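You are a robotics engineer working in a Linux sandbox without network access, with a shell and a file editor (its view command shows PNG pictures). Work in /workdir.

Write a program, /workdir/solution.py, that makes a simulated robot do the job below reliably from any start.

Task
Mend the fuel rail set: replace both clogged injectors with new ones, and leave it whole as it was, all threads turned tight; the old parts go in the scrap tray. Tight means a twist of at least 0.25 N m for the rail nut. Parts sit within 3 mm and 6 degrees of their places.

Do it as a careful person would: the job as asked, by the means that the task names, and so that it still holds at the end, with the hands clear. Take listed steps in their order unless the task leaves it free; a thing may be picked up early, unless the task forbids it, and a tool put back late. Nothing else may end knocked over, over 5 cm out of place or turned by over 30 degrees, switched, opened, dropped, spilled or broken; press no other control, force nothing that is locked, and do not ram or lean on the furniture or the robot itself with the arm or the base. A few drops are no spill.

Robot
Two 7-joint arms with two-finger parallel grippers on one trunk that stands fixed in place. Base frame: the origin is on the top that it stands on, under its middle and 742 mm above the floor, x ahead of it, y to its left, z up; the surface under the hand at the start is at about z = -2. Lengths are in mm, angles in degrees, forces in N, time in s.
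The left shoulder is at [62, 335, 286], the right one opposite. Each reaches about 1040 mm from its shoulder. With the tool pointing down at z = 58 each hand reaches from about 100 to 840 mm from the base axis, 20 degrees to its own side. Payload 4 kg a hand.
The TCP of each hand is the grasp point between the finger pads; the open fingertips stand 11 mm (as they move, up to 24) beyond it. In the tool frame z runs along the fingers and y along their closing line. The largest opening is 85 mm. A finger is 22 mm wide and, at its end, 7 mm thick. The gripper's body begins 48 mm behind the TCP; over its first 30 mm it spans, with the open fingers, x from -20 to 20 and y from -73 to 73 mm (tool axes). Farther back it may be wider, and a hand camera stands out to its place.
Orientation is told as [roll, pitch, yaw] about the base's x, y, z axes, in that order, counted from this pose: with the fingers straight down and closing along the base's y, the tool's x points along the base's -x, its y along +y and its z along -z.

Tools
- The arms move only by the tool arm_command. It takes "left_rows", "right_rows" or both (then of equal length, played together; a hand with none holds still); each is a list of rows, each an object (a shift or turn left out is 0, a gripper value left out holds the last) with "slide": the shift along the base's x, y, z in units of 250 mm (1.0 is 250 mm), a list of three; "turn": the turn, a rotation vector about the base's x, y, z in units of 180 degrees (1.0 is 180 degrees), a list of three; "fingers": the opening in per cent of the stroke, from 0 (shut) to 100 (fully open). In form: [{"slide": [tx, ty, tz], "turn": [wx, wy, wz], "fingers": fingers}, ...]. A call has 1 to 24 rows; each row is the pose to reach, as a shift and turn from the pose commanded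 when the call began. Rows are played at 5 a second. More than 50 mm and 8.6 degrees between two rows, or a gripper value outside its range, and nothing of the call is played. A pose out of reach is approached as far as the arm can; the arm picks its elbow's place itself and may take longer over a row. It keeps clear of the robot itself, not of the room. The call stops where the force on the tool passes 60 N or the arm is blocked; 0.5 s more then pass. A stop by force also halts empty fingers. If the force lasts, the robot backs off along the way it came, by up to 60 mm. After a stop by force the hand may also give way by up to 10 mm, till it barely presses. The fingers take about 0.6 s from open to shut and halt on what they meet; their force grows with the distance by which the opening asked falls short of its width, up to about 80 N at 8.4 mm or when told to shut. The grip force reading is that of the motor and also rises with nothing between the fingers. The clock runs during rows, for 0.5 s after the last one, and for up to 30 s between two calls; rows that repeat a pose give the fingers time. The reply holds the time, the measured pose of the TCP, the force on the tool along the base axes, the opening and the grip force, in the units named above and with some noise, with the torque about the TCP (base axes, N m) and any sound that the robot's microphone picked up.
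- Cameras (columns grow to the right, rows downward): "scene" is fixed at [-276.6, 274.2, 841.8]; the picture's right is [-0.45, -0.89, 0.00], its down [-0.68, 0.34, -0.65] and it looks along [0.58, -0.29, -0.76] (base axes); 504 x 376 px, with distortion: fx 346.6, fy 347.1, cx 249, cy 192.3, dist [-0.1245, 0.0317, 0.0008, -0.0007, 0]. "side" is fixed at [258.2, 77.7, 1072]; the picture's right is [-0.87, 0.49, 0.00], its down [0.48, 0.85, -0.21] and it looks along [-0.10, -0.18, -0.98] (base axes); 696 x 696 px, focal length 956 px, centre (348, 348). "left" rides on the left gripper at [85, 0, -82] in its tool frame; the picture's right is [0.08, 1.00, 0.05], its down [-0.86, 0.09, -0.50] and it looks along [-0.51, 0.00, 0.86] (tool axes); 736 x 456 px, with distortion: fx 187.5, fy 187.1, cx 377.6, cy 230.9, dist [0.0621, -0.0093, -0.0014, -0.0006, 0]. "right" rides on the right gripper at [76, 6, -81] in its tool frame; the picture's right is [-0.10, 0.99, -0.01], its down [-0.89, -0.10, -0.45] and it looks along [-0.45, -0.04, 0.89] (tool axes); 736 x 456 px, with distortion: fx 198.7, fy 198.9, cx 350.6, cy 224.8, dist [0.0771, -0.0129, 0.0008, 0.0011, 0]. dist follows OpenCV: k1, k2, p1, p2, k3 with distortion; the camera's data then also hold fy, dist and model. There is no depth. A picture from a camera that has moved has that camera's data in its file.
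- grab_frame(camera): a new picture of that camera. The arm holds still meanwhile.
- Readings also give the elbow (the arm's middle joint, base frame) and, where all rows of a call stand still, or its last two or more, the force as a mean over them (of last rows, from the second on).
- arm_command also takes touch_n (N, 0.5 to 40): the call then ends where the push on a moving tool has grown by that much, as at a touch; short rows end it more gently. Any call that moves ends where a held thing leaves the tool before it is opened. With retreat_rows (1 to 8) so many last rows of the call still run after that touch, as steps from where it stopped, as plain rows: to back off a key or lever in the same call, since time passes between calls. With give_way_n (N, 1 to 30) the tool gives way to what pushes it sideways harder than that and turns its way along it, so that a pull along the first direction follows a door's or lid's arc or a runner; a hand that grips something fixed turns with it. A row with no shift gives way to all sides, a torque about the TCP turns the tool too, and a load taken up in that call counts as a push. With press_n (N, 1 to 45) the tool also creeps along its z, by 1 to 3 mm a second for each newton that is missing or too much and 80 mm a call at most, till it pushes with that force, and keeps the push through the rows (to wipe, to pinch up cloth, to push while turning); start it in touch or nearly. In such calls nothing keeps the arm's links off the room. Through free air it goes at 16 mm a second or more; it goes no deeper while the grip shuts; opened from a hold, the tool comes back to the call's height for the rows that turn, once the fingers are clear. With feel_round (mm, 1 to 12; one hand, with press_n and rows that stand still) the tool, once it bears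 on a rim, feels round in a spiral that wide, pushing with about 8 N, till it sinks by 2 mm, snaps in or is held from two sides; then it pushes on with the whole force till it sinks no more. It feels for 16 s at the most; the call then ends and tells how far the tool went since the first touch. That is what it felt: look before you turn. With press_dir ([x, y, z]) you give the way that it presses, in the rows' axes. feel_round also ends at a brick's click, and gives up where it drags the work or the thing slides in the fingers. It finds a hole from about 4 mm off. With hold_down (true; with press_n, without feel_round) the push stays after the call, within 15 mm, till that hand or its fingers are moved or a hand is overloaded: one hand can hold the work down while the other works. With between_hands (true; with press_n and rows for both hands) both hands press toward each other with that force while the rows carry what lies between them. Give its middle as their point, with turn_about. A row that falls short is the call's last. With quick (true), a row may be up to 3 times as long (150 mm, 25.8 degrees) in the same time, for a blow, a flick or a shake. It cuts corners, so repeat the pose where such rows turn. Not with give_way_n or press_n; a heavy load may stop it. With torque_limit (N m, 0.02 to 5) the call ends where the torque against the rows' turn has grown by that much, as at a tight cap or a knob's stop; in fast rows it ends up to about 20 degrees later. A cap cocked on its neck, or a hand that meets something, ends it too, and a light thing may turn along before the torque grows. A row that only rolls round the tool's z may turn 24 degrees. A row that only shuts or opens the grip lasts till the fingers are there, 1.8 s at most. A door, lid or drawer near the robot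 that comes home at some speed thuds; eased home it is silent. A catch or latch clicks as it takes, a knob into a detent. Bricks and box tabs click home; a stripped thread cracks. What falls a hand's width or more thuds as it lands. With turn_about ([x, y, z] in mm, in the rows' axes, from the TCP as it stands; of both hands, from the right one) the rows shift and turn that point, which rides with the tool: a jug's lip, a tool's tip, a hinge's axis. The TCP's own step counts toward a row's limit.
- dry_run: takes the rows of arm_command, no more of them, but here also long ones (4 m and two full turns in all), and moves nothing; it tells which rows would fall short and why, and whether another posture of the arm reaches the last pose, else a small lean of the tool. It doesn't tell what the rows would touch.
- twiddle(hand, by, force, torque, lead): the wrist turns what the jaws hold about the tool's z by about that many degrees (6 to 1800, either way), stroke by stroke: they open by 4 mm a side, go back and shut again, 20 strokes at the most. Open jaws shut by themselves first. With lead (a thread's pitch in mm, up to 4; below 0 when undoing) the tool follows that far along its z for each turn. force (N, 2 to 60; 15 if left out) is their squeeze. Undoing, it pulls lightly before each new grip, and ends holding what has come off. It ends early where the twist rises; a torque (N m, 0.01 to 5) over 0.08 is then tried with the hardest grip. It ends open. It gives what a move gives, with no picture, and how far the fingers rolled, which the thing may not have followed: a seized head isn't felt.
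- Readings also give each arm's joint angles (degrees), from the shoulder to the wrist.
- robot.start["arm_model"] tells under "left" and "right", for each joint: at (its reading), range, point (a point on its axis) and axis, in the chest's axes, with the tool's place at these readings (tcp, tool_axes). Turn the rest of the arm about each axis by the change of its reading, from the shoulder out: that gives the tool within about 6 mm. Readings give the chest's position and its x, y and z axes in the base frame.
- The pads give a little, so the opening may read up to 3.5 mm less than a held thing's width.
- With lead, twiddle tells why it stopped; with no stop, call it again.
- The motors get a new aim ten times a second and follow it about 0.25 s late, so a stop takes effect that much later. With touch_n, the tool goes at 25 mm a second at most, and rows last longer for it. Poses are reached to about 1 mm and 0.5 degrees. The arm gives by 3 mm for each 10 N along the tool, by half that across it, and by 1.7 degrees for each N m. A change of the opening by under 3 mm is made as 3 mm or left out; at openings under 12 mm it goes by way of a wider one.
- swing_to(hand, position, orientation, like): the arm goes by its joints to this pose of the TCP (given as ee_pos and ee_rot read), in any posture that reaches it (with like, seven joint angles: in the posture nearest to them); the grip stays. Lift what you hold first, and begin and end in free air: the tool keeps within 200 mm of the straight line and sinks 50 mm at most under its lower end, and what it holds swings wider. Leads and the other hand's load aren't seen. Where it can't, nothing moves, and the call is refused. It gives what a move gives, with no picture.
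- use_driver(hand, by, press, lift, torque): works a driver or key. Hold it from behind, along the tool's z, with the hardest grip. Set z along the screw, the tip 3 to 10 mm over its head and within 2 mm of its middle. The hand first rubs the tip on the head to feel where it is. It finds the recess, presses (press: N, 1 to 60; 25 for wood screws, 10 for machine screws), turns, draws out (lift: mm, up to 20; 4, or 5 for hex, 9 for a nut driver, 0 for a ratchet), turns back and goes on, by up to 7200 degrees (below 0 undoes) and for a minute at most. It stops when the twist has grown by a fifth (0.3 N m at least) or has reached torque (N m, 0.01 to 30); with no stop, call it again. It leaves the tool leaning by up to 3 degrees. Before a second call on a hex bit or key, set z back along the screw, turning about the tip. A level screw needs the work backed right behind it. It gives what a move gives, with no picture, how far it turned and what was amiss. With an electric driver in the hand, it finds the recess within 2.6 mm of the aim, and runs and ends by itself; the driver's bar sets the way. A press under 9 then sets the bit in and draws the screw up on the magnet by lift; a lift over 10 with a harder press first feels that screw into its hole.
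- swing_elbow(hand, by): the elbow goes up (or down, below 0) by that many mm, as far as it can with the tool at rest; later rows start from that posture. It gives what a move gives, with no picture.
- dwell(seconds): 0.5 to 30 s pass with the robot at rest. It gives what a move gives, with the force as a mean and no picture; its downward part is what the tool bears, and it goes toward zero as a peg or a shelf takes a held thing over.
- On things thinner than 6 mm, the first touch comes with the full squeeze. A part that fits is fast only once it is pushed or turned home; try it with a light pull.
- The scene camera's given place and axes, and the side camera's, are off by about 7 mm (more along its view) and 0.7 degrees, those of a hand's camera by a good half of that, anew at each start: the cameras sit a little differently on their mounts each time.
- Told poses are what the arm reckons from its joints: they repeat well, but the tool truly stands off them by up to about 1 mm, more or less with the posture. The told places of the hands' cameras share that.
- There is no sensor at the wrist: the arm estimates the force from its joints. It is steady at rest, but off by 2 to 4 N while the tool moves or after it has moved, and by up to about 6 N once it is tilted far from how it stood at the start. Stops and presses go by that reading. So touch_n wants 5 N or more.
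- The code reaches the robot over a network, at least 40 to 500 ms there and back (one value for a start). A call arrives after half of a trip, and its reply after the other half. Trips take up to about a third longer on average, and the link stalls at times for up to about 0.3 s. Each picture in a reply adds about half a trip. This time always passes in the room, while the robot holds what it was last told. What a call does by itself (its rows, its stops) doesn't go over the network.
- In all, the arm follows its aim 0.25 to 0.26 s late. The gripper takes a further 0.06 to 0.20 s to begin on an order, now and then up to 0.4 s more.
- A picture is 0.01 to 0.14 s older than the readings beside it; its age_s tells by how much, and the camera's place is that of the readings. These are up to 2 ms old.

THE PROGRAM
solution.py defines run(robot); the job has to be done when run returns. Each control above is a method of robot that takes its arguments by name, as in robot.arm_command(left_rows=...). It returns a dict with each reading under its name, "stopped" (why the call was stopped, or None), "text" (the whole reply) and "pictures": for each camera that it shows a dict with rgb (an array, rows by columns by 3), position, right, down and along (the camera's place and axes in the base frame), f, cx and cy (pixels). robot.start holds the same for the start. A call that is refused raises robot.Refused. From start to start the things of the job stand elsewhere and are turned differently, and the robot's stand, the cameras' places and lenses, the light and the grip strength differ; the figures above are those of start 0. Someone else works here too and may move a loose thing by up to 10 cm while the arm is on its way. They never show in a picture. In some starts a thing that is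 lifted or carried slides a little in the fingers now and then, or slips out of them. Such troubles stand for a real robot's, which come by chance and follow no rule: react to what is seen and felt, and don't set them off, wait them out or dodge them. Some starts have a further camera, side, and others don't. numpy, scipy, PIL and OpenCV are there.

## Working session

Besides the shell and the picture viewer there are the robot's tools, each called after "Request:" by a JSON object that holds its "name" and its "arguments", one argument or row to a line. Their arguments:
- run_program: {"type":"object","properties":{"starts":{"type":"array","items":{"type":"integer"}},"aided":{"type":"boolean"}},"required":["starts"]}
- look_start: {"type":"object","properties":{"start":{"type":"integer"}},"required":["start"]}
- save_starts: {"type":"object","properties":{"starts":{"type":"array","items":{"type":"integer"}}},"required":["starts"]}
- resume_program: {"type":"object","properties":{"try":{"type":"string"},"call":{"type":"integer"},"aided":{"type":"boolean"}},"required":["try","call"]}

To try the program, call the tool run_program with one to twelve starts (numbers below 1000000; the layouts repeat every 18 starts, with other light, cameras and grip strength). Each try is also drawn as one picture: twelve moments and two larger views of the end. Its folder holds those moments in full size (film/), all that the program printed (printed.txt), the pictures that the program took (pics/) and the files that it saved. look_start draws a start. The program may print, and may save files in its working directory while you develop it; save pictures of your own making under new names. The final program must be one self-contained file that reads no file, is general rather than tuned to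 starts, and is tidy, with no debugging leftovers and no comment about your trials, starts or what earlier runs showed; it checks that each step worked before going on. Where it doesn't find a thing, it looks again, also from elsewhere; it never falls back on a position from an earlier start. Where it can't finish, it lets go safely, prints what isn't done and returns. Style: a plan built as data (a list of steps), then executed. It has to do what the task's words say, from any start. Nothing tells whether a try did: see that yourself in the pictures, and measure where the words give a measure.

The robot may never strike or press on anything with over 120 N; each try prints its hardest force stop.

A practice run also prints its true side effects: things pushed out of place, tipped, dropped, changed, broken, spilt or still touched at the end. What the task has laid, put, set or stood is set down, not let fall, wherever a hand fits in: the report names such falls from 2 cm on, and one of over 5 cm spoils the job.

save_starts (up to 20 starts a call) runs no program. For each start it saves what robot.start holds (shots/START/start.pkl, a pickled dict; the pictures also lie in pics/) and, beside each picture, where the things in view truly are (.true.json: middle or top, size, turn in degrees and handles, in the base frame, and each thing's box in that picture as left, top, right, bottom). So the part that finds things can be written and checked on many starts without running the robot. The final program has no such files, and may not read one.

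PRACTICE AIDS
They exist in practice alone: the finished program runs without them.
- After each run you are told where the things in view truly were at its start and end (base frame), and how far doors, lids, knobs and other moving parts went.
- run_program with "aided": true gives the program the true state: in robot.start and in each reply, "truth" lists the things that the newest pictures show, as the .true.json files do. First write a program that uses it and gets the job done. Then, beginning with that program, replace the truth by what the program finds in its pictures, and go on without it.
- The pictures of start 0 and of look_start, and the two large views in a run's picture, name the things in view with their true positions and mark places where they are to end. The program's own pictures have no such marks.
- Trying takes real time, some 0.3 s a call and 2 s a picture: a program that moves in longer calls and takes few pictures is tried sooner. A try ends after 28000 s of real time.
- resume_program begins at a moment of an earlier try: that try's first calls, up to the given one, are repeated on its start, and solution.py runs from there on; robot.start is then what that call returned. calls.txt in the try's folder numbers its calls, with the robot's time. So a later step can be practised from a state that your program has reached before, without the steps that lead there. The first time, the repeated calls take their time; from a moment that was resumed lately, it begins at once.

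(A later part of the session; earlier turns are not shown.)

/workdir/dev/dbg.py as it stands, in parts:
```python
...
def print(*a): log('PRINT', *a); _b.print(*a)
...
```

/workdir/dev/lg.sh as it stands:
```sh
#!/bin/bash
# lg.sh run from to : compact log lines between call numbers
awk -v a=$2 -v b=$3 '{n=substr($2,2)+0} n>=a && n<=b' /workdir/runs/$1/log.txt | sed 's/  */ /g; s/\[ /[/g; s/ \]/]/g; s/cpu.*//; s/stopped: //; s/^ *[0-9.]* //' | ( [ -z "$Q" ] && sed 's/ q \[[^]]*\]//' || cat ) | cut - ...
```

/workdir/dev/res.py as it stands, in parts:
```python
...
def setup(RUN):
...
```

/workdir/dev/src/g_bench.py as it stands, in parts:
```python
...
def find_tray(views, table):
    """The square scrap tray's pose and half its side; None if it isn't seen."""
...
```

```bash
cd /workdir/dev; W=150 ./lg.sh 058_start180 0 170 | grep -v "view \|<travel\|unwind\|draw_back\|feel<drag" | head -48; python3 - <<'E'
from t99 import *
w,b,look=setup('055_start186')
for n in ('247_left','259_right','318_right','322_right'): print(n,find_tray([look(n,b.seated[0])],b.table)[0].at)
E
```

```text
#0 STEP restore
#0 STEP scrap the second clogged injector
#9 SEE injector find match 0.77 [309.5 -340.3 12.2] yaw 95.4 tilt 89.4 | err [-0.5 -0.3 1.2] yaw 90.0 tilt 90 
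#15 SEE injector find match 0.80 [254.6 -273.9 16.4] yaw 105.1 tilt 90.0 | err [0.6 0.1 0.4] yaw 105.0 tilt 90 
#25 SEE injector find match 0.69 [254. -273.2 16.5] yaw 105.4 tilt 89.9 | err [-0. 0.8 0.5] yaw 105.0 tilt 90 
#37 R shift<drag_out<choose [254.7 -283.3 54.5] [18.9 6.8 101.1] g 0.0 F [0 1 13] T 0.17
#38 R shift<drag_out<choose [276.8 -321.9 50.5] [18.8 6.9 101.1] g 0.0 F [0 2 0] T 0.14
#39 R follow<move<drag_out [276.6 -322. 75.5] [18.8 6.9 101.1] g 0.0 F [1 2 1] T -0.02
#39 PRINT Trouble in the scrap tray: the injector lay too cramped to be gripped.
#50 SEE injector find match 0.52 [255. -268.3 6.6] yaw 99.6 tilt 86.4 | err [-3. 4.7 -8.4] yaw 100.0 tilt 90 
#56 SEE injector find match 0.57 [255.7 -267.3 8.6] yaw 102.6 tilt 82.8 | err [-2.3 5.7 -6.4] yaw 100.0 tilt 90 
#69 R shift<drag_out<choose [269. -276.7 49.6] [18.9 6.7 101.2] g 0.0 F [1 1 12] T -0.06
#70 R shift<drag_out<choose [291.5 -314.9 45.7] [18.7 6.8 101.2] g 0.0 F [-1 2 0] T 0.01
#71 R follow<move<drag_out [291.3 -315.1 70.4] [18.7 6.8 101.2] g 0.0 F [0 1 1] T -0.11
#71 PRINT Trouble in the scrap tray: the injector lay too cramped to be gripped.
#82 SEE injector find match 0.58 [256.4 -269. 6.9] yaw 99.9 tilt 90.4 | err [-0.6 4. -8.1] yaw 99.0 tilt 90 
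#98 L shift<drag_out<choose [270. -276.6 45.3] [18.8 6.8 101.1] g 0.0 F [-2 0 6] T 0.2
#99 L shift<drag_out<choose [292.1 -314.4 40.6] [18.8 6.5 101.1] g 0.0 F [-1 2 2] T 0.23
#100 L follow<move<drag_out [292.3 -314.8 66.4] [18.8 6.6 101.1] g 0.0 F [-3 2 1] T 0.1
#100 PRINT Trouble in the scrap tray: the injector lay too cramped to be gripped.
#109 SEE injector find match 0.70 [259.3 -272.5 10.9] yaw -74.0 tilt 90.1 | err [0.3 0.5 -0.1] yaw -74.0 tilt 90 
#124 L shift<drag_out<choose [258.8 -278.2 45.3] [18.6 6.8 101.4] g 0.0 F [-3 1 6] T 0.13
#125 L shift<drag_out<choose [280.5 -316.2 45.2] [18.7 6.7 101.3] g 0.0 F [-3 3 6] T 0.22
#126 L follow<move<drag_out [280.5 -316.2 66.2] [18.6 6.6 101.3] g 0.0 F [-4 2 0] T 0.2
#126 PRINT Trouble in the scrap tray: the injector lay too cramped to be gripped.
#128 PRINT Not done: a clogged injector has fallen into the tray and could not be laid down anew.
#137 SEE injector find match 0.77 [309. -339.2 15.4] yaw -92.8 tilt 88.9 | err [0. -1.2 4.4] yaw 89.0 tilt 90 
#144 SEE injector fit match 0.74 [309.2 -339.1 15.3] yaw -92.2 tilt 89.4 | err [0.2 -1.1 4.3] yaw 89.0 tilt 90 
#144 SEE injector fit match 0.72 [310.8 -339. 17.5] yaw -94.5 tilt 88.1 | err [1.8 -1. 6.5] yaw 89.0 tilt 90 
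#145 R follow<move<settle [296.5 -343.2 49.6] [0.3 -12.5 178.9] g 28.8 F [1 0 1] T 0.05
#146 R follow<move<settle [296.2 -343.4 48.3] [-0.2 -12.4 179.] g 28.8 F [-1 1 2] T 0.09
#147 R shift<feel<close_on [291.6 -342.9 29.1] [-0.2 -12.4 179.1] g 28.8 F [-1 0 1] T -0.05
#148 R set_gap<close_on<pick_up [291.7 -343. 29.2] [-0.2 -12.4 179.1] g 18.0 F [-1 0 1] T -0.05
#149 R shift<lift<pick_up [291.6 -343.1 58.8] [-0.2 -12.4 179.1] g 18.0 F [0 0 0] T -0.14
#156 R follow<move<lay_in_tray [277.2 -343.8 50.9] [0. -14.7 -158.2] g 17.6 F [-1 1 0] T -0.07
#157 R shift<feel<lay_in_tray [277.9 -344.4 30.2] [0. -14.4 -158.2] g 17.6 F [-2 0 7] T -0.11
#158 R set_gap<let_go<lay_in_tray [277.9 -344.4 30.1] [0. -14.4 -158.1] g 29.2 F [-1 0 2] T -0.11
#159 R follow<move<let_go [286.3 -341.3 62.4] [0.1 -15.1 -158.2] g 29.2 F [-1 0 1] T -0.18
#164 SEE injector find match 0.79 [292.5 -333.6 18.3] yaw -71.3 tilt 87.5 | err [0.5 -0.6 7.3] yaw 112.0 tilt 90 
#164 STEP bring the hands clear
#166 PRINT Not done: the pads slip on a rail nut before it is surely tight.
247_left [ 318.94 -214.6    -8.79]
259_right [ 318.75 -213.98   -8.79]
318_right [ 318.25 -214.35   -8.79]
322_right [ 318.57 -214.36   -8.79]
```

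```bash
cd /workdir/dev && ls && wc -l src/* && cat mk.sh final.sh
```

```text
ba.py
base.py
cal0.py
common.py
dbg.py
e1.py
e10.py
e11.py
e12.py
e13.py
e2.py
e20.py
e21.py
e22.py
e23.py
e24.py
e25.py
e26.py
e27.py
e3.py
e4.py
e5.py
e6.py
e7.py
e8.py
e9.py
ed.py
final.sh
kin0.py
lay.py
lg.sh
lib.py
m0.py
m1.py
mall.sh
mk.sh
mke26.py
mock.py
mock_extra.py
mont.py
nuts.pkl
p1.py
p10.py
p11.py
p12.py
p13.py
p14.py
p15.py
p16.py
p17.py
p18.py
p19.py
p2.py
p20.py
p21.py
p22.py
p23.py
p24.py
p3.py
p4.py
p5.py
p6.py
p7.py
p8.py
p9.py
par.sh
pc.py
res.py
src
src_017
src_018
src_024
src_025
src_026
src_028
src_029
src_030
src_036
src_038
src_041
src_046
src_047
src_048
src_049
src_055
st.py
sumr.py
t1.py
t10.py
t100.py
t101.py
t11.py
t12.py
t13.py
t14.py
t15.py
t16.py
t17.py
t18.py
t19.py
t2.py
t20.py
t21.py
t22.py
t23.py
t24.py
t25.py
t26.py
t27.py
t28.py
t3.py
t30.py
t31.py
t32.py
t33.py
t34.py
t35.py
t36.py
t37.py
t38.py
t39.py
t4.py
t40.py
t41.py
t42.py
t43.py
t44.py
t45.py
t46.py
t47.py
t48.py
t49.py
t5.py
t50.py
t51.py
t52.py
t53.py
t54.py
t55.py
t56.py
t57.py
t58.py
t59.py
t6.py
t60.py
t61.py
t62.py
t63.py
t64.py
t65.py
t66.py
t67.py
t7.py
t70.py
t71.py
t72.py
t73.py
t74.py
t75.py
t76.py
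t77.py
t78.py
t79.py
t8.py
t80.py
t81.py
t82.py
t83.py
t84.py
t85.py
t85.sh
t86.py
t87.py
t88.py
t88.sh
t89.py
t9.py
t90.py
t91.py
t92.py
t93.py
t94.py
t95.py
t96.py
t97.py
t98.py
t99.py
truth.py
view.py
wrap.txt
   171 src/a_geometry.py
    72 src/b_robot_model.py
   275 src/c_views.py
    56 src/d_parts.py
   387 src/e_hands.py
   398 src/f_things.py
   263 src/g_bench.py
   393 src/h_worker.py
   384 src/i_steps.py
  2399 total
#!/bin/bash
# mk.sh [experiment.py] : builds solution.py with instrumentation
cd /workdir/dev; (for f in src/[a-z]*.py; do cat $f; echo; echo; done; cat dbg.py $@) > ../solution.py; python3 -c "compile(open('/workdir/solution.py').read(),'s','exec')"; date
#!/bin/bash
cd /workdir/dev; python3 - <<'P'
import glob,ast,re,collections
s='\n\n\n'.join(open(f).read().strip('\n') for f in sorted(glob.glob('src/[a-z]*.py')))+'\n'
open('/workdir/solution.py','w').write(s)
t=ast.parse(s); words=collections.Counter(re.findall(r'[A-Za-z_]\w*',re.sub(r'""".*?"""|#[^\n]*','',s,flags=re.S)))
names={n.name for n in ast.walk(t) if isinstance(n,(ast.FunctionDef,ast.ClassDef))}|{n.id for n in ast.walk(t) if isinstance(n,ast.Name) and isinstance(n.ctx,ast.Store)}|{n.attr for n in ast.walk(t) if isinstance(n,ast.Attribute) and isinstance(n.ctx,ast.Store)}|{(a.asname or a.name) for n in ast.walk(t) if isinstance(n,(ast.Import,ast.ImportFrom)) for a in n.names}
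print('used once:',[n for n in names if words[n]<2])
for f in ast.walk(t):
    if isinstance(f,ast.FunctionDef):
        loads={n.id for n in ast.walk(f) if isinstance(n,ast.Name) and isinstance(n.ctx,ast.Load)}
        un=[a.arg for a in f.args.args if a.arg not in loads and a.arg!='self']+[n.id for n in ast.walk(f) if isinstance(n,ast.Name) and isinstance(n.ctx,ast.Store) and n.id not in loads and n.id!='_']
        if un: print('unused in',f.name,un)
print('lines',s.count('\n'),'longest',max(map(len,s.split('\n'))))
P
grep -n -i "open(\|pickle\|truth\|debug\|trial\|start [0-9]\|imwrite\|sleep\|print(" ../solution.py; grep -n "#" ../solution.py | cut -c1-150; md5sum ../solution.py
```

```bash
cd /workdir/dev && cat src/h_worker.py
```

```text
# ---------------------------------------------------------------- looking, taking and putting down

SURVEY = [((280, 130, 380), 75), ((260, 130, 380), -165), ((280, 480, 380), 90)]
WIDER_SURVEY = [((200, 60, 300), 170), ((420, 330, 400), 0), ((150, 560, 300), -10), ((330, 0, 420), 0)]
UNSEEN_SPACE = [box((130, 900), (-450, 450), (-10, 160)), box((380, 900), (-450, 450), (-10, 310))]
CLOSE_LOOKS, FAR_LOOKS = (75, 120, 170, 230), (210, 270, 330)
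MEETING_PLACES = np.array([(280, 0, 290), (330, 0, 380), (230, 0, 330), (400, 0, 450),
                           (150, 0, 330), (170, 0, 270), (160, 70, 310), (160, -70, 310)], float)
DETOUR = 5.0
DRAG = 45.0
GIVING_HAND = Solid(gripper_parts(20 + PLAY) + WRIST_PARTS)


def cheapest(options, room_of, least, ample=15.0):
    """The choice with the lowest cost among pairs (cost, choice), where a lack of room adds to the cost."""
    lowest, best = np.inf, None
    for cost, choice in sorted(options, key=lambda option: option[0]):
        if cost >= lowest:
            break
        room = room_of(choice)
        cost += 4 * max(0.0, (ample - room) / (ample - least)) ** 2
        if room >= least and cost < lowest:
            lowest, best = cost, choice
    if best is None:
        raise NoRoom("there is no pose with room enough")
    return best


def taking_facings(thing, taker, grip):
    """The costs of the facings with which a hand can take a thing out of the other one's grip, and bring it home."""
    return {facing: cost + strain(taker.side, thing.top_grasp(facing, thing.home).tool)
            for facing, cost in thing.facings.items()
            if GIVING_HAND.clearance(thing.top_grasp(facing, grip).tool(hand_points(OPEN / 2)), 12) >= 12}


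class Worker:
    """Both hands at the bench."""

    def __init__(self, robot):
        readings = dict(robot.start)
        self.hands = [Hand(robot, name, readings) for name in ("left", "right")]
        self.overviews = {hand: [(robot.start["pictures"][hand.name], self.robot_parts(hand))] for hand in self.hands}
        self.bench, self.tried = None, []
        self.troubles = Trouble, robot.Refused, ValueError

    def other(self, hand):
        return self.hands[hand is self.hands[0]]

    def holder_of(self, thing):
        return next((hand for hand in self.hands if hand.held is thing), None)

    def surroundings(self, *leave_out):
        held = [hand.held for hand in self.hands]
        return STAND_PARTS + (self.bench.parts([*held, *leave_out]) if self.bench else UNSEEN_SPACE)

    def travel(self, hand, goal, gap=None):
        table = box((-300, 1200), (-1200, 1200), (-99, self.bench.table if self.bench else 0))
        obstacles = Solid(self.surroundings() + self.other(hand).parts() + [table])
        for _ in range(2):
            if hand.is_wound_up():
                with contextlib.suppress(NoRoom):
                    hand.travel(hand.rest, obstacles)
                    hand.unwind()
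            hand.travel(goal, obstacles, gap, self.bench and self.bench.hazard)
            if not hand.is_wound_up():
                break

    def send_to_rest(self, hand):
        if not hand.is_at(hand.rest, 10):
            self.travel(hand, hand.rest)
            hand.unwind()

    def go(self, hand, goal, gap=None):
        """Brings a hand to a pose, with the other one out of the way."""
        self.send_to_rest(self.other(hand))
        self.travel(hand, goal, gap)

    def choose(self, options, leave_out=(), least=2.0, ample=15.0):
        """The best of options (cost, hand, tool poses, opening, ...), less its cost. Those tried before cost more."""
        solids = {hand: Solid(self.surroundings(*leave_out) + self.other(hand).parts(self.other(hand).rest))
                  for hand in self.hands}
        gauge = functools.cache(lambda hand, gap: hand.gauge(solids[hand], gap))

        def cost_of(cost, hand, poses):
            tried = sum(user is hand and norm(pose.at - poses[0].at) < 10 and abs(pose.axes - poses[0].axes).max() < 0.2
                        for user, pose in self.tried)
            return cost + max(strain(hand.side, pose) for pose in poses) + tried

        def room_of(choice):
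            hand, poses, gap = choice[:3]
            points = hand_points(round(gap))
            lowest = min((pose(points)[:, 2] + 20 * (points[:, 2] > -20)).min() for pose in poses)
            return min(map(gauge(hand, gap), poses)) if lowest > self.bench.table + 10 else -np.inf

        choice = cheapest([(cost_of(*option[:3]), option[1:]) for option in options], room_of, least, ample)
        self.tried.append((choice[0], choice[1][0]))
        return choice

    def robot_parts(self, hand):
        """What a hand's camera may see of the arms and their loads."""
        return hand.arm_parts() + hand.pose.place(hand.load) + self.other(hand).parts()

    def look(self, hand, thing=None):
        """A view without the robot and, if a thing is looked for, without what could be taken for it."""
        view = hand.look().without(self.robot_parts(hand) + (self.bench.lookalikes(thing) if thing else STAND_PARTS))
        if thing:
            view.empty = view.without(self.surroundings(thing)).clear
        return view

    def survey(self, spots):
        """Takes overviews from these spots, sets the cameras right, and returns the views of all overviews so far."""
        views = []
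        for hand, overviews in self.overviews.items():
            for place, facing in spots:
                self.go(hand, from_above(np.multiply(place, (1, hand.side, 1)), facing * hand.side), OPEN)
                overviews.append((hand.take_picture(), self.robot_parts(hand)))
            hand.calibrate([picture for picture, _ in overviews])
            views += [hand.look(picture).without(parts + STAND_PARTS) for picture, parts in overviews]
        return views

    def look_at(self, place, distances, hands, thing=None, count=2):
        """Views of a place from different sides."""
        views, blockers = [], Solid(self.surroundings(thing))
        poses = [(distance / 100 + norm(tilt) / 25, from_above(place, facing).turned(tilt).backed(distance))
                 for facing in range(0, 360, 30) for distance in distances
                 for tilt in [ORIGIN] + [25 * turn(Z * way) @ X for way in range(0, 360, 90)]]
        for _ in range(count):
            options = []
            for hand, (cost, pose) in itertools.product(hands, poses):
                eye = pose(hand.mount.at)
                if all(angle_between(eye - place, view.camera.at - place) > 28 for view in views):
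                    cost += 3 * (blockers.clearance(np.linspace(place + 12 * Z, eye, 30)) < 2)
                    cost -= max(0, blockers.clearance(np.linspace(place, eye, 60), 10)) / 4 if thing else 0
                    cost += hand.reach_to(place) / 600 + norm(hand.aim.way_to(pose)[1]) / 500
                    options.append((cost, hand, [pose], hand.gap if hand.held else OPEN))
            hand, (pose,), gap = self.choose(options, least=10, ample=45)
            self.go(hand, pose, gap)
            views.append(self.look(hand, thing))
            hands = [hand]
        return views

    def look_at_tray(self, hands):
        """Finds the tray anew, and returns the view that shows it."""
        for distances in ((150, 190), FAR_LOOKS[1:]):
            views = self.look_at(self.bench.tray.at, distances, hands, count=1)
            found = find_tray(views, self.bench.table)
            if found and TRAY_SIDES[0] < 2 * found[1] < TRAY_SIDES[1]:
                self.bench.move_tray(*found)
                return views
        raise Trouble("the scrap tray is not in view")

    def locate(self, thing):
        """Finds a thing anew, round its last known place or else all over the table, and returns views that show it."""
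        table = self.bench.table
        below = np.array([*thing.middle()[:2], table + 12])
        spots = sorted(box((160, 440), (-450, -150, 150, 450), below[2:]), key=lambda spot: norm(spot - below))
        looks = [(thing.middle(), CLOSE_LOOKS)] * (not thing.lost) + [(spot, FAR_LOOKS) for spot in (below, *spots)]
        for place, distances in looks:
            with contextlib.suppress(NoRoom):
                for _ in range(3):
                    views = self.look_at(place, distances, self.hands, thing)
                    pose, match = thing.find(views, place, distances[0] + 50, table)
                    if match < FAINT_MATCH:
                        break
                    if match > GOOD_MATCH and distances == CLOSE_LOOKS and norm(thing.middle(pose) - place) < 35:
                        thing.seen_at(pose)
                        return views
                    place, distances = thing.middle(pose), CLOSE_LOOKS
        raise Trouble(f"the {thing.name} is nowhere to be seen")

    def close_on(self, hand, thing, grasp):
        """Goes the last way to a grasp and shuts the fingers."""
        hand.settle(grasp.tool.backed(20))
        if hand.feel(grasp.tool.at - hand.aim.at):
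            if norm(hand.pose.at - grasp.tool.at) > 4:
                raise Trouble(f"the fingers met something on their way to the {thing.name}")
            hand.settle(hand.pose.backed(1.5))
        hand.set_gap(0)
        if not -3.5 < hand.gap - grasp.width < 8:
            raise Trouble(f"the fingers did not shut on the {thing.name}")

    def lift(self, hand, thing, grasp, distance=30):
        """Draws a gripped thing straight up."""
        hand.take(thing, grasp)
        if thing.mounted:
            thing.mounted, thing.taker, thing.home = False, hand, thing.home or hand.pose @ hand.grip
        goal = hand.aim.moved(distance * Z)
        hand.shift(distance * Z, 2)
        if not hand.is_at(goal, 5):
            hand.ease_off()
            thing.mounted = norm(hand.leave().pose.at - thing.home.at) < 10
            raise Trouble(f"the {thing.name} does not come up")

    def drag_out(self, thing):
        """Draws a thing out of a cramped place, under the tips of the shut fingers."""
        points, obstacles, options = wireframe(thing.parts(), 10), Solid(self.surroundings(thing)), []
        ways = [turn(Z * way) @ X for way in range(0, 360, 20)]
        way = max(ways, key=lambda way: sum(obstacles.clearance(points + far * way) / far for far in (8, 20, DRAG)))
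        top, tips = thing.middle() + 7 * Z, box((-9, 9), (-5, 5), (fingertip(0),))
        for facing, tilt, ahead in itertools.product(range(0, 360, 20), [ORIGIN, *(20 * np.array(ways[::2]))], (0, 4)):
            tool = from_above(ORIGIN, facing).turned(tilt)
            tool = tool.moved(top + ahead * way - np.average(tool(tips), axis=0, weights=np.exp(-tool(tips)[:, 2])))
            poses = [tool.moved(shift) for shift in (26 * Z, ORIGIN, DRAG / 2 * way, DRAG * way)]
            cost = norm(tilt) / 10 + ahead / 4
            options += [(cost + hand.reach_to(top) / 600, hand, poses, 1) for hand in self.hands]
        hand, poses, gap = self.choose(options, [thing], least=0, ample=8)
        self.go(hand, poses[0], gap)
        if hand.feel(-36 * Z):
            hand.shift(-4 * Z)
            hand.shift(DRAG * way, 4, touch_n=30)
            thing.pose = thing.pose.moved(DRAG / 2 * way)
        hand.move(hand.aim.moved(25 * Z), 12)

    def pick_up(self, thing, cost_of=lambda hand, hold, grip: 0.0):
        """Takes a loose thing by the best grasp, with cost_of added, and returns the hand.

        After a miss it asks for more room. Where there is too little, the thing is dragged out instead.
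        """
        views = self.locate(thing)
        self.bench.trim_leaflet(thing)
        if self.bench.is_in_tray(thing, slack=25):
            self.look_at_tray(self.hands)

        def choose(keep=None):
            options, obstacles = [], Solid(self.surroundings(thing))
            grasps = [grasp for grasp in thing.grasps(self.bench.table) if obstacles.clearance(grasp.sweep(), 0) > -1.5]
            for hand, grasp in itertools.product(self.hands, grasps):
                poses = [grasp.tool.backed(distance) for distance in (0, 20, 40)]
                cost = grasp.cost + cost_of(hand, grasp.hold, grasp.tool.inverse() @ thing.pose)
                cost -= hand is keep and hand.is_at(poses[-1], 10)
                options += [(cost + extra, hand, poses, grasp.width + play, grasp)
                            for play, extra in ((PLAY, 0), (PLAY / 2, 4))]
            with contextlib.suppress(NoRoom):
                return self.choose(options, [thing], least=4 if thing.missed else -1, ample=8)
            thing.missed = False
            self.drag_out(thing)
            raise Trouble(f"the {thing.name} lay too cramped to be gripped")

        hand, poses, gap, grasp = choose()
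        self.go(hand, poses[-1], gap)
        views.append(self.look(hand, thing))
        pose, match = thing.fit(views, thing.pose)
        if min(match, thing.fit(views[-1:], pose)[1]) >= FAINT_MATCH:
            thing.seen_at(pose)
        elif sample(views[-1].empty, views[-1].project(thing.middle() + lathe((0, 6)))).all():
            raise Trouble(f"the {thing.name} is no longer where it was")
        self.tried.pop()
        hand, poses, gap, grasp = choose(hand)
        if not hand.is_at(poses[-1], 10) or abs(hand.gap - gap) > 3:
            self.go(hand, poses[-1], gap)
        thing.missed = True
        self.close_on(hand, thing, grasp)
        self.lift(hand, thing, grasp)
        thing.missed = False
        return hand

    def fetch(self, thing):
        """Gets a thing into a hand that holds it by its top and can bring it home, and returns that hand."""
        def cost_of(hand, hold, grip):
            if hold == "top":
                costs = [strain(hand.side, home @ grip.inverse()) + (thing.taker is self.other(hand))
                         for home in thing.homes()]
            else:
                costs = taking_facings(thing, self.other(hand), grip).values() if hold == "side" else []
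            return min([DETOUR, *costs])

        for _ in range(6):
            hand = self.holder_of(thing) or self.pick_up(thing, cost_of)
            if cost_of(hand, hand.grasp.hold, hand.grip) >= DETOUR:
                self.park(hand, [thing.taker] if thing.taker else self.hands)
            elif hand.grasp.hold == "side":
                return self.hand_over(hand, self.other(hand))
            else:
                return hand
        raise Trouble(f"no hand can bring the {thing.name} to its place")

    def let_go(self, hand):
        """Opens the fingers and draws back."""
        if hand.held:
            hand.leave()
        hand.set_gap(min(hand.gap + PLAY, OPEN))
        hand.move(hand.aim.backed(35), 12)

    def park(self, hand, reachers):
        """Sets the held thing down, best where these hands can reach it and after a short way over bare table."""
        thing, options = hand.held, []
        tool = Pose(ORIGIN, tilted(hand.aim.axes, 180) if hand.grasp.laying is None else hand.grasp.laying)
        tool = tool.moved(-thing.middle(tool @ hand.grip) * (1, 1, 0) - tool(np.vstack(hand.load))[:, 2].min() * Z)
        next_grasp = min(replace(thing, pose=tool @ hand.grip).grasps(0), key=lambda grasp: grasp.cost)
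        tools = [tool, next_grasp.tool] if next_grasp.hold == "awkward" else [tool]
        footprint, room_at = wireframe([tool(np.vstack(hand.load))], 30), self.bench.free_room([thing])
        for place in box(range(120, 640, 25), range(-575, 576, 25), (self.bench.table,)):
            if room_at(place[None]) > 35 and 250 < hand.reach_to(place) < 700:
                way = norm(place - hand.aim.at) * (1 + 2 * np.mean(room_at(np.linspace(hand.aim.at, place)) < 5))
                missed = sum(not 315 < user.reach_to(place) < 660 for user in reachers)
                for yaw in range(0, 360, 15 if thing is self.bench.rail or len(tools) > 1 else 45):
                    room = room_at(upright(place, yaw)(footprint)).min()
                    if room > 15:
                        cost = (way + abs(wrap(yaw))) / 400 + max(0, 3 - room / 20) ** 2 + 2 * DETOUR * missed
                        options.append((cost, hand, [upright(place, yaw) @ tool for tool in tools], hand.gap + PLAY))
        tool = self.choose(options, least=10, ample=40)[1][0]
        self.go(hand, tool.moved(22 * Z))
        hand.check_grip()
        if not hand.feel((self.bench.table - 20 - hand.aim(hand_points(round(hand.gap)))[:, 2].min()) * Z):
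            raise Trouble(f"the {thing.name} did not come down on the table")
        self.let_go(hand)

    def lower_home(self, hand, above, slack, offsets, force=TOUCH):
        """Lowers the held thing to within slack of its home's height; where it lands higher, tries beside."""
        thing, options = hand.held, []
        for home in thing.homes():
            tool = hand.tool_for_load(home).moved((above + 10) * Z)
            options.append((abs(joints_for(hand.side, tool)[6]) / 200, hand, [tool], hand.gap + PLAY, home))
        _, (hover,), _, home = self.choose(options, least=-3, ample=3)
        self.go(hand, hover)
        for dx, dy, yaw in offsets:
            if not hand.check_grip():
                raise Trouble(f"the {thing.name} has turned in the fingers")
            tool = hand.tool_for_load(home)
            hand.settle(tool.nudged((dx, dy, 0, 0, 0, yaw)).moved(above * Z))
            hand.feel(-(above + 8) * Z, force)
            if hand.pose.at[2] < tool.at[2] + slack:
                return
            hand.shift((tool.at[2] + above - hand.pose.at[2]) * Z)
        raise Trouble(f"the {thing.name} does not go into its place")

    def meeting_poses(self, giver, taker):
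        """Where one hand holds out its thing, where the other takes it by its top, and with which facing."""
        thing, options, places = giver.held, [], zip(MEETING_PLACES, self.bench.hazard(MEETING_PLACES))
        facings = taking_facings(thing, taker, giver.grip)
        facings = {facing: cost for facing, cost in facings.items() if cost < min(facings.values()) + 1}
        for (place, hazard), toward, rise, roll in itertools.product(places, (70, 90, 110, 130), (15, 35, 55, 75),
                                                                     range(0, 360, 20)):
            axis = turn(Z * toward * taker.side) @ turn(Y * -rise) @ X
            pose = Pose(place, axes_from(axis, Z) @ turn(Z * roll))
            giving = giver.tool_for_load(pose)
            cost = strain(giver.side, giving) + hazard / 2
            if cost < 4:
                for facing, extra in facings.items():
                    taking = thing.top_grasp(facing, pose).tool
                    options.append((cost + extra + strain(taker.side, taking), (giving, taking, facing)))
        room = {hand: hand.gauge(Solid(self.surroundings()), OPEN / 2) for hand in self.hands}
        return cheapest(options, lambda choice: min(room[giver](choice[0]), room[taker](choice[1])), 25, 50)

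    def see_held_out(self, giver, taker, taking):
        """Fits a thing that may have slid in one hand. The other looks from two sides and ends ready to take it."""
        thing, gap, views = giver.held, giver.held.top_width + 2 * PLAY, []
        asides = [taking.nudged((0, 0, 0, *change)).backed(distance) for distance in (40, 80)
                  for change in (70 * Z, -70 * Z, -35 * Y, 35 * X, -35 * X)]
        room = taker.gauge(Solid(self.surroundings() + giver.parts()), gap)
        for pose in cheapest([(strain(taker.side, pose), pose) for pose in asides], room, 10), taking.backed(30):
            self.travel(taker, pose, gap)
            views.append(self.look_between(taker))
        views.append(self.look_between(giver))
        tips, expected = giver.pose.backed(4 - fingertip(giver.gap)), giver.pose @ giver.grip
        slid = [tips.nudged((aside, 0, sunk, 0, tilt, 0)) @ tips.inverse() @ expected
                for aside, sunk, tilt in itertools.product((-4, 0, 4), (-3, 1, 5, 9), range(-24, 25, 8))]
        slid.sort(key=lambda pose: -thing.overlap(views, pose))
        return max((thing.fit(views, pose) for pose in [expected] + slid[:8]), key=lambda fit: fit[1])

    def hand_over(self, giver, taker):
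        """Passes a thing that is held by its side to a hand that takes it by its top."""
        thing = giver.held
        giving, taking, facing = self.meeting_poses(giver, taker)
        self.go(giver, giving)
        thing.pose, match = self.see_held_out(giver, taker, taking)
        if match < FAINT_MATCH - 0.1:
            self.park(giver, self.hands)
            raise Trouble(f"the {thing.name} did not lie in the hand as expected")
        giver.grip, grasp = giver.pose.inverse() @ thing.pose, thing.top_grasp(facing)
        self.close_on(taker, thing, grasp)
        taker.take(thing, grasp)
        self.let_go(giver)
        views = [self.look_between(hand) for hand in (taker, giver)]
        taker.know_grip(thing.fit_in_hand([view.seen_from(taker.pose) for view in views], taker.grip), views[0])
        return taker

    def look_between(self, hand):
        other = self.other(hand)
        return hand.look().without(other.pose.place(gripper_parts(other.gap)))

    def draw_back(self):
        """Takes the hands away from whatever they were at. An empty one lets go first; a load is to be gripped anew."""
        for hand in sorted(self.hands, key=lambda hand: bool(hand.held)):
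            if not hand.is_at(hand.rest, 10):
                if hand.held:
                    hand.grasp.hold, hand.grasp.laying = "awkward", None
                else:
                    hand.set_gap(min(hand.gap + PLAY / 2, OPEN))
                way = 30 * (Z if hand.held else -hand.aim.axes[:, 2])
                room = hand.gauge(Solid(self.other(hand).arm_parts() + STAND_PARTS))
                if room(hand.aim.moved(way)) > min(room(hand.aim) - 3, 10):
                    hand.shift(way, 6)
```

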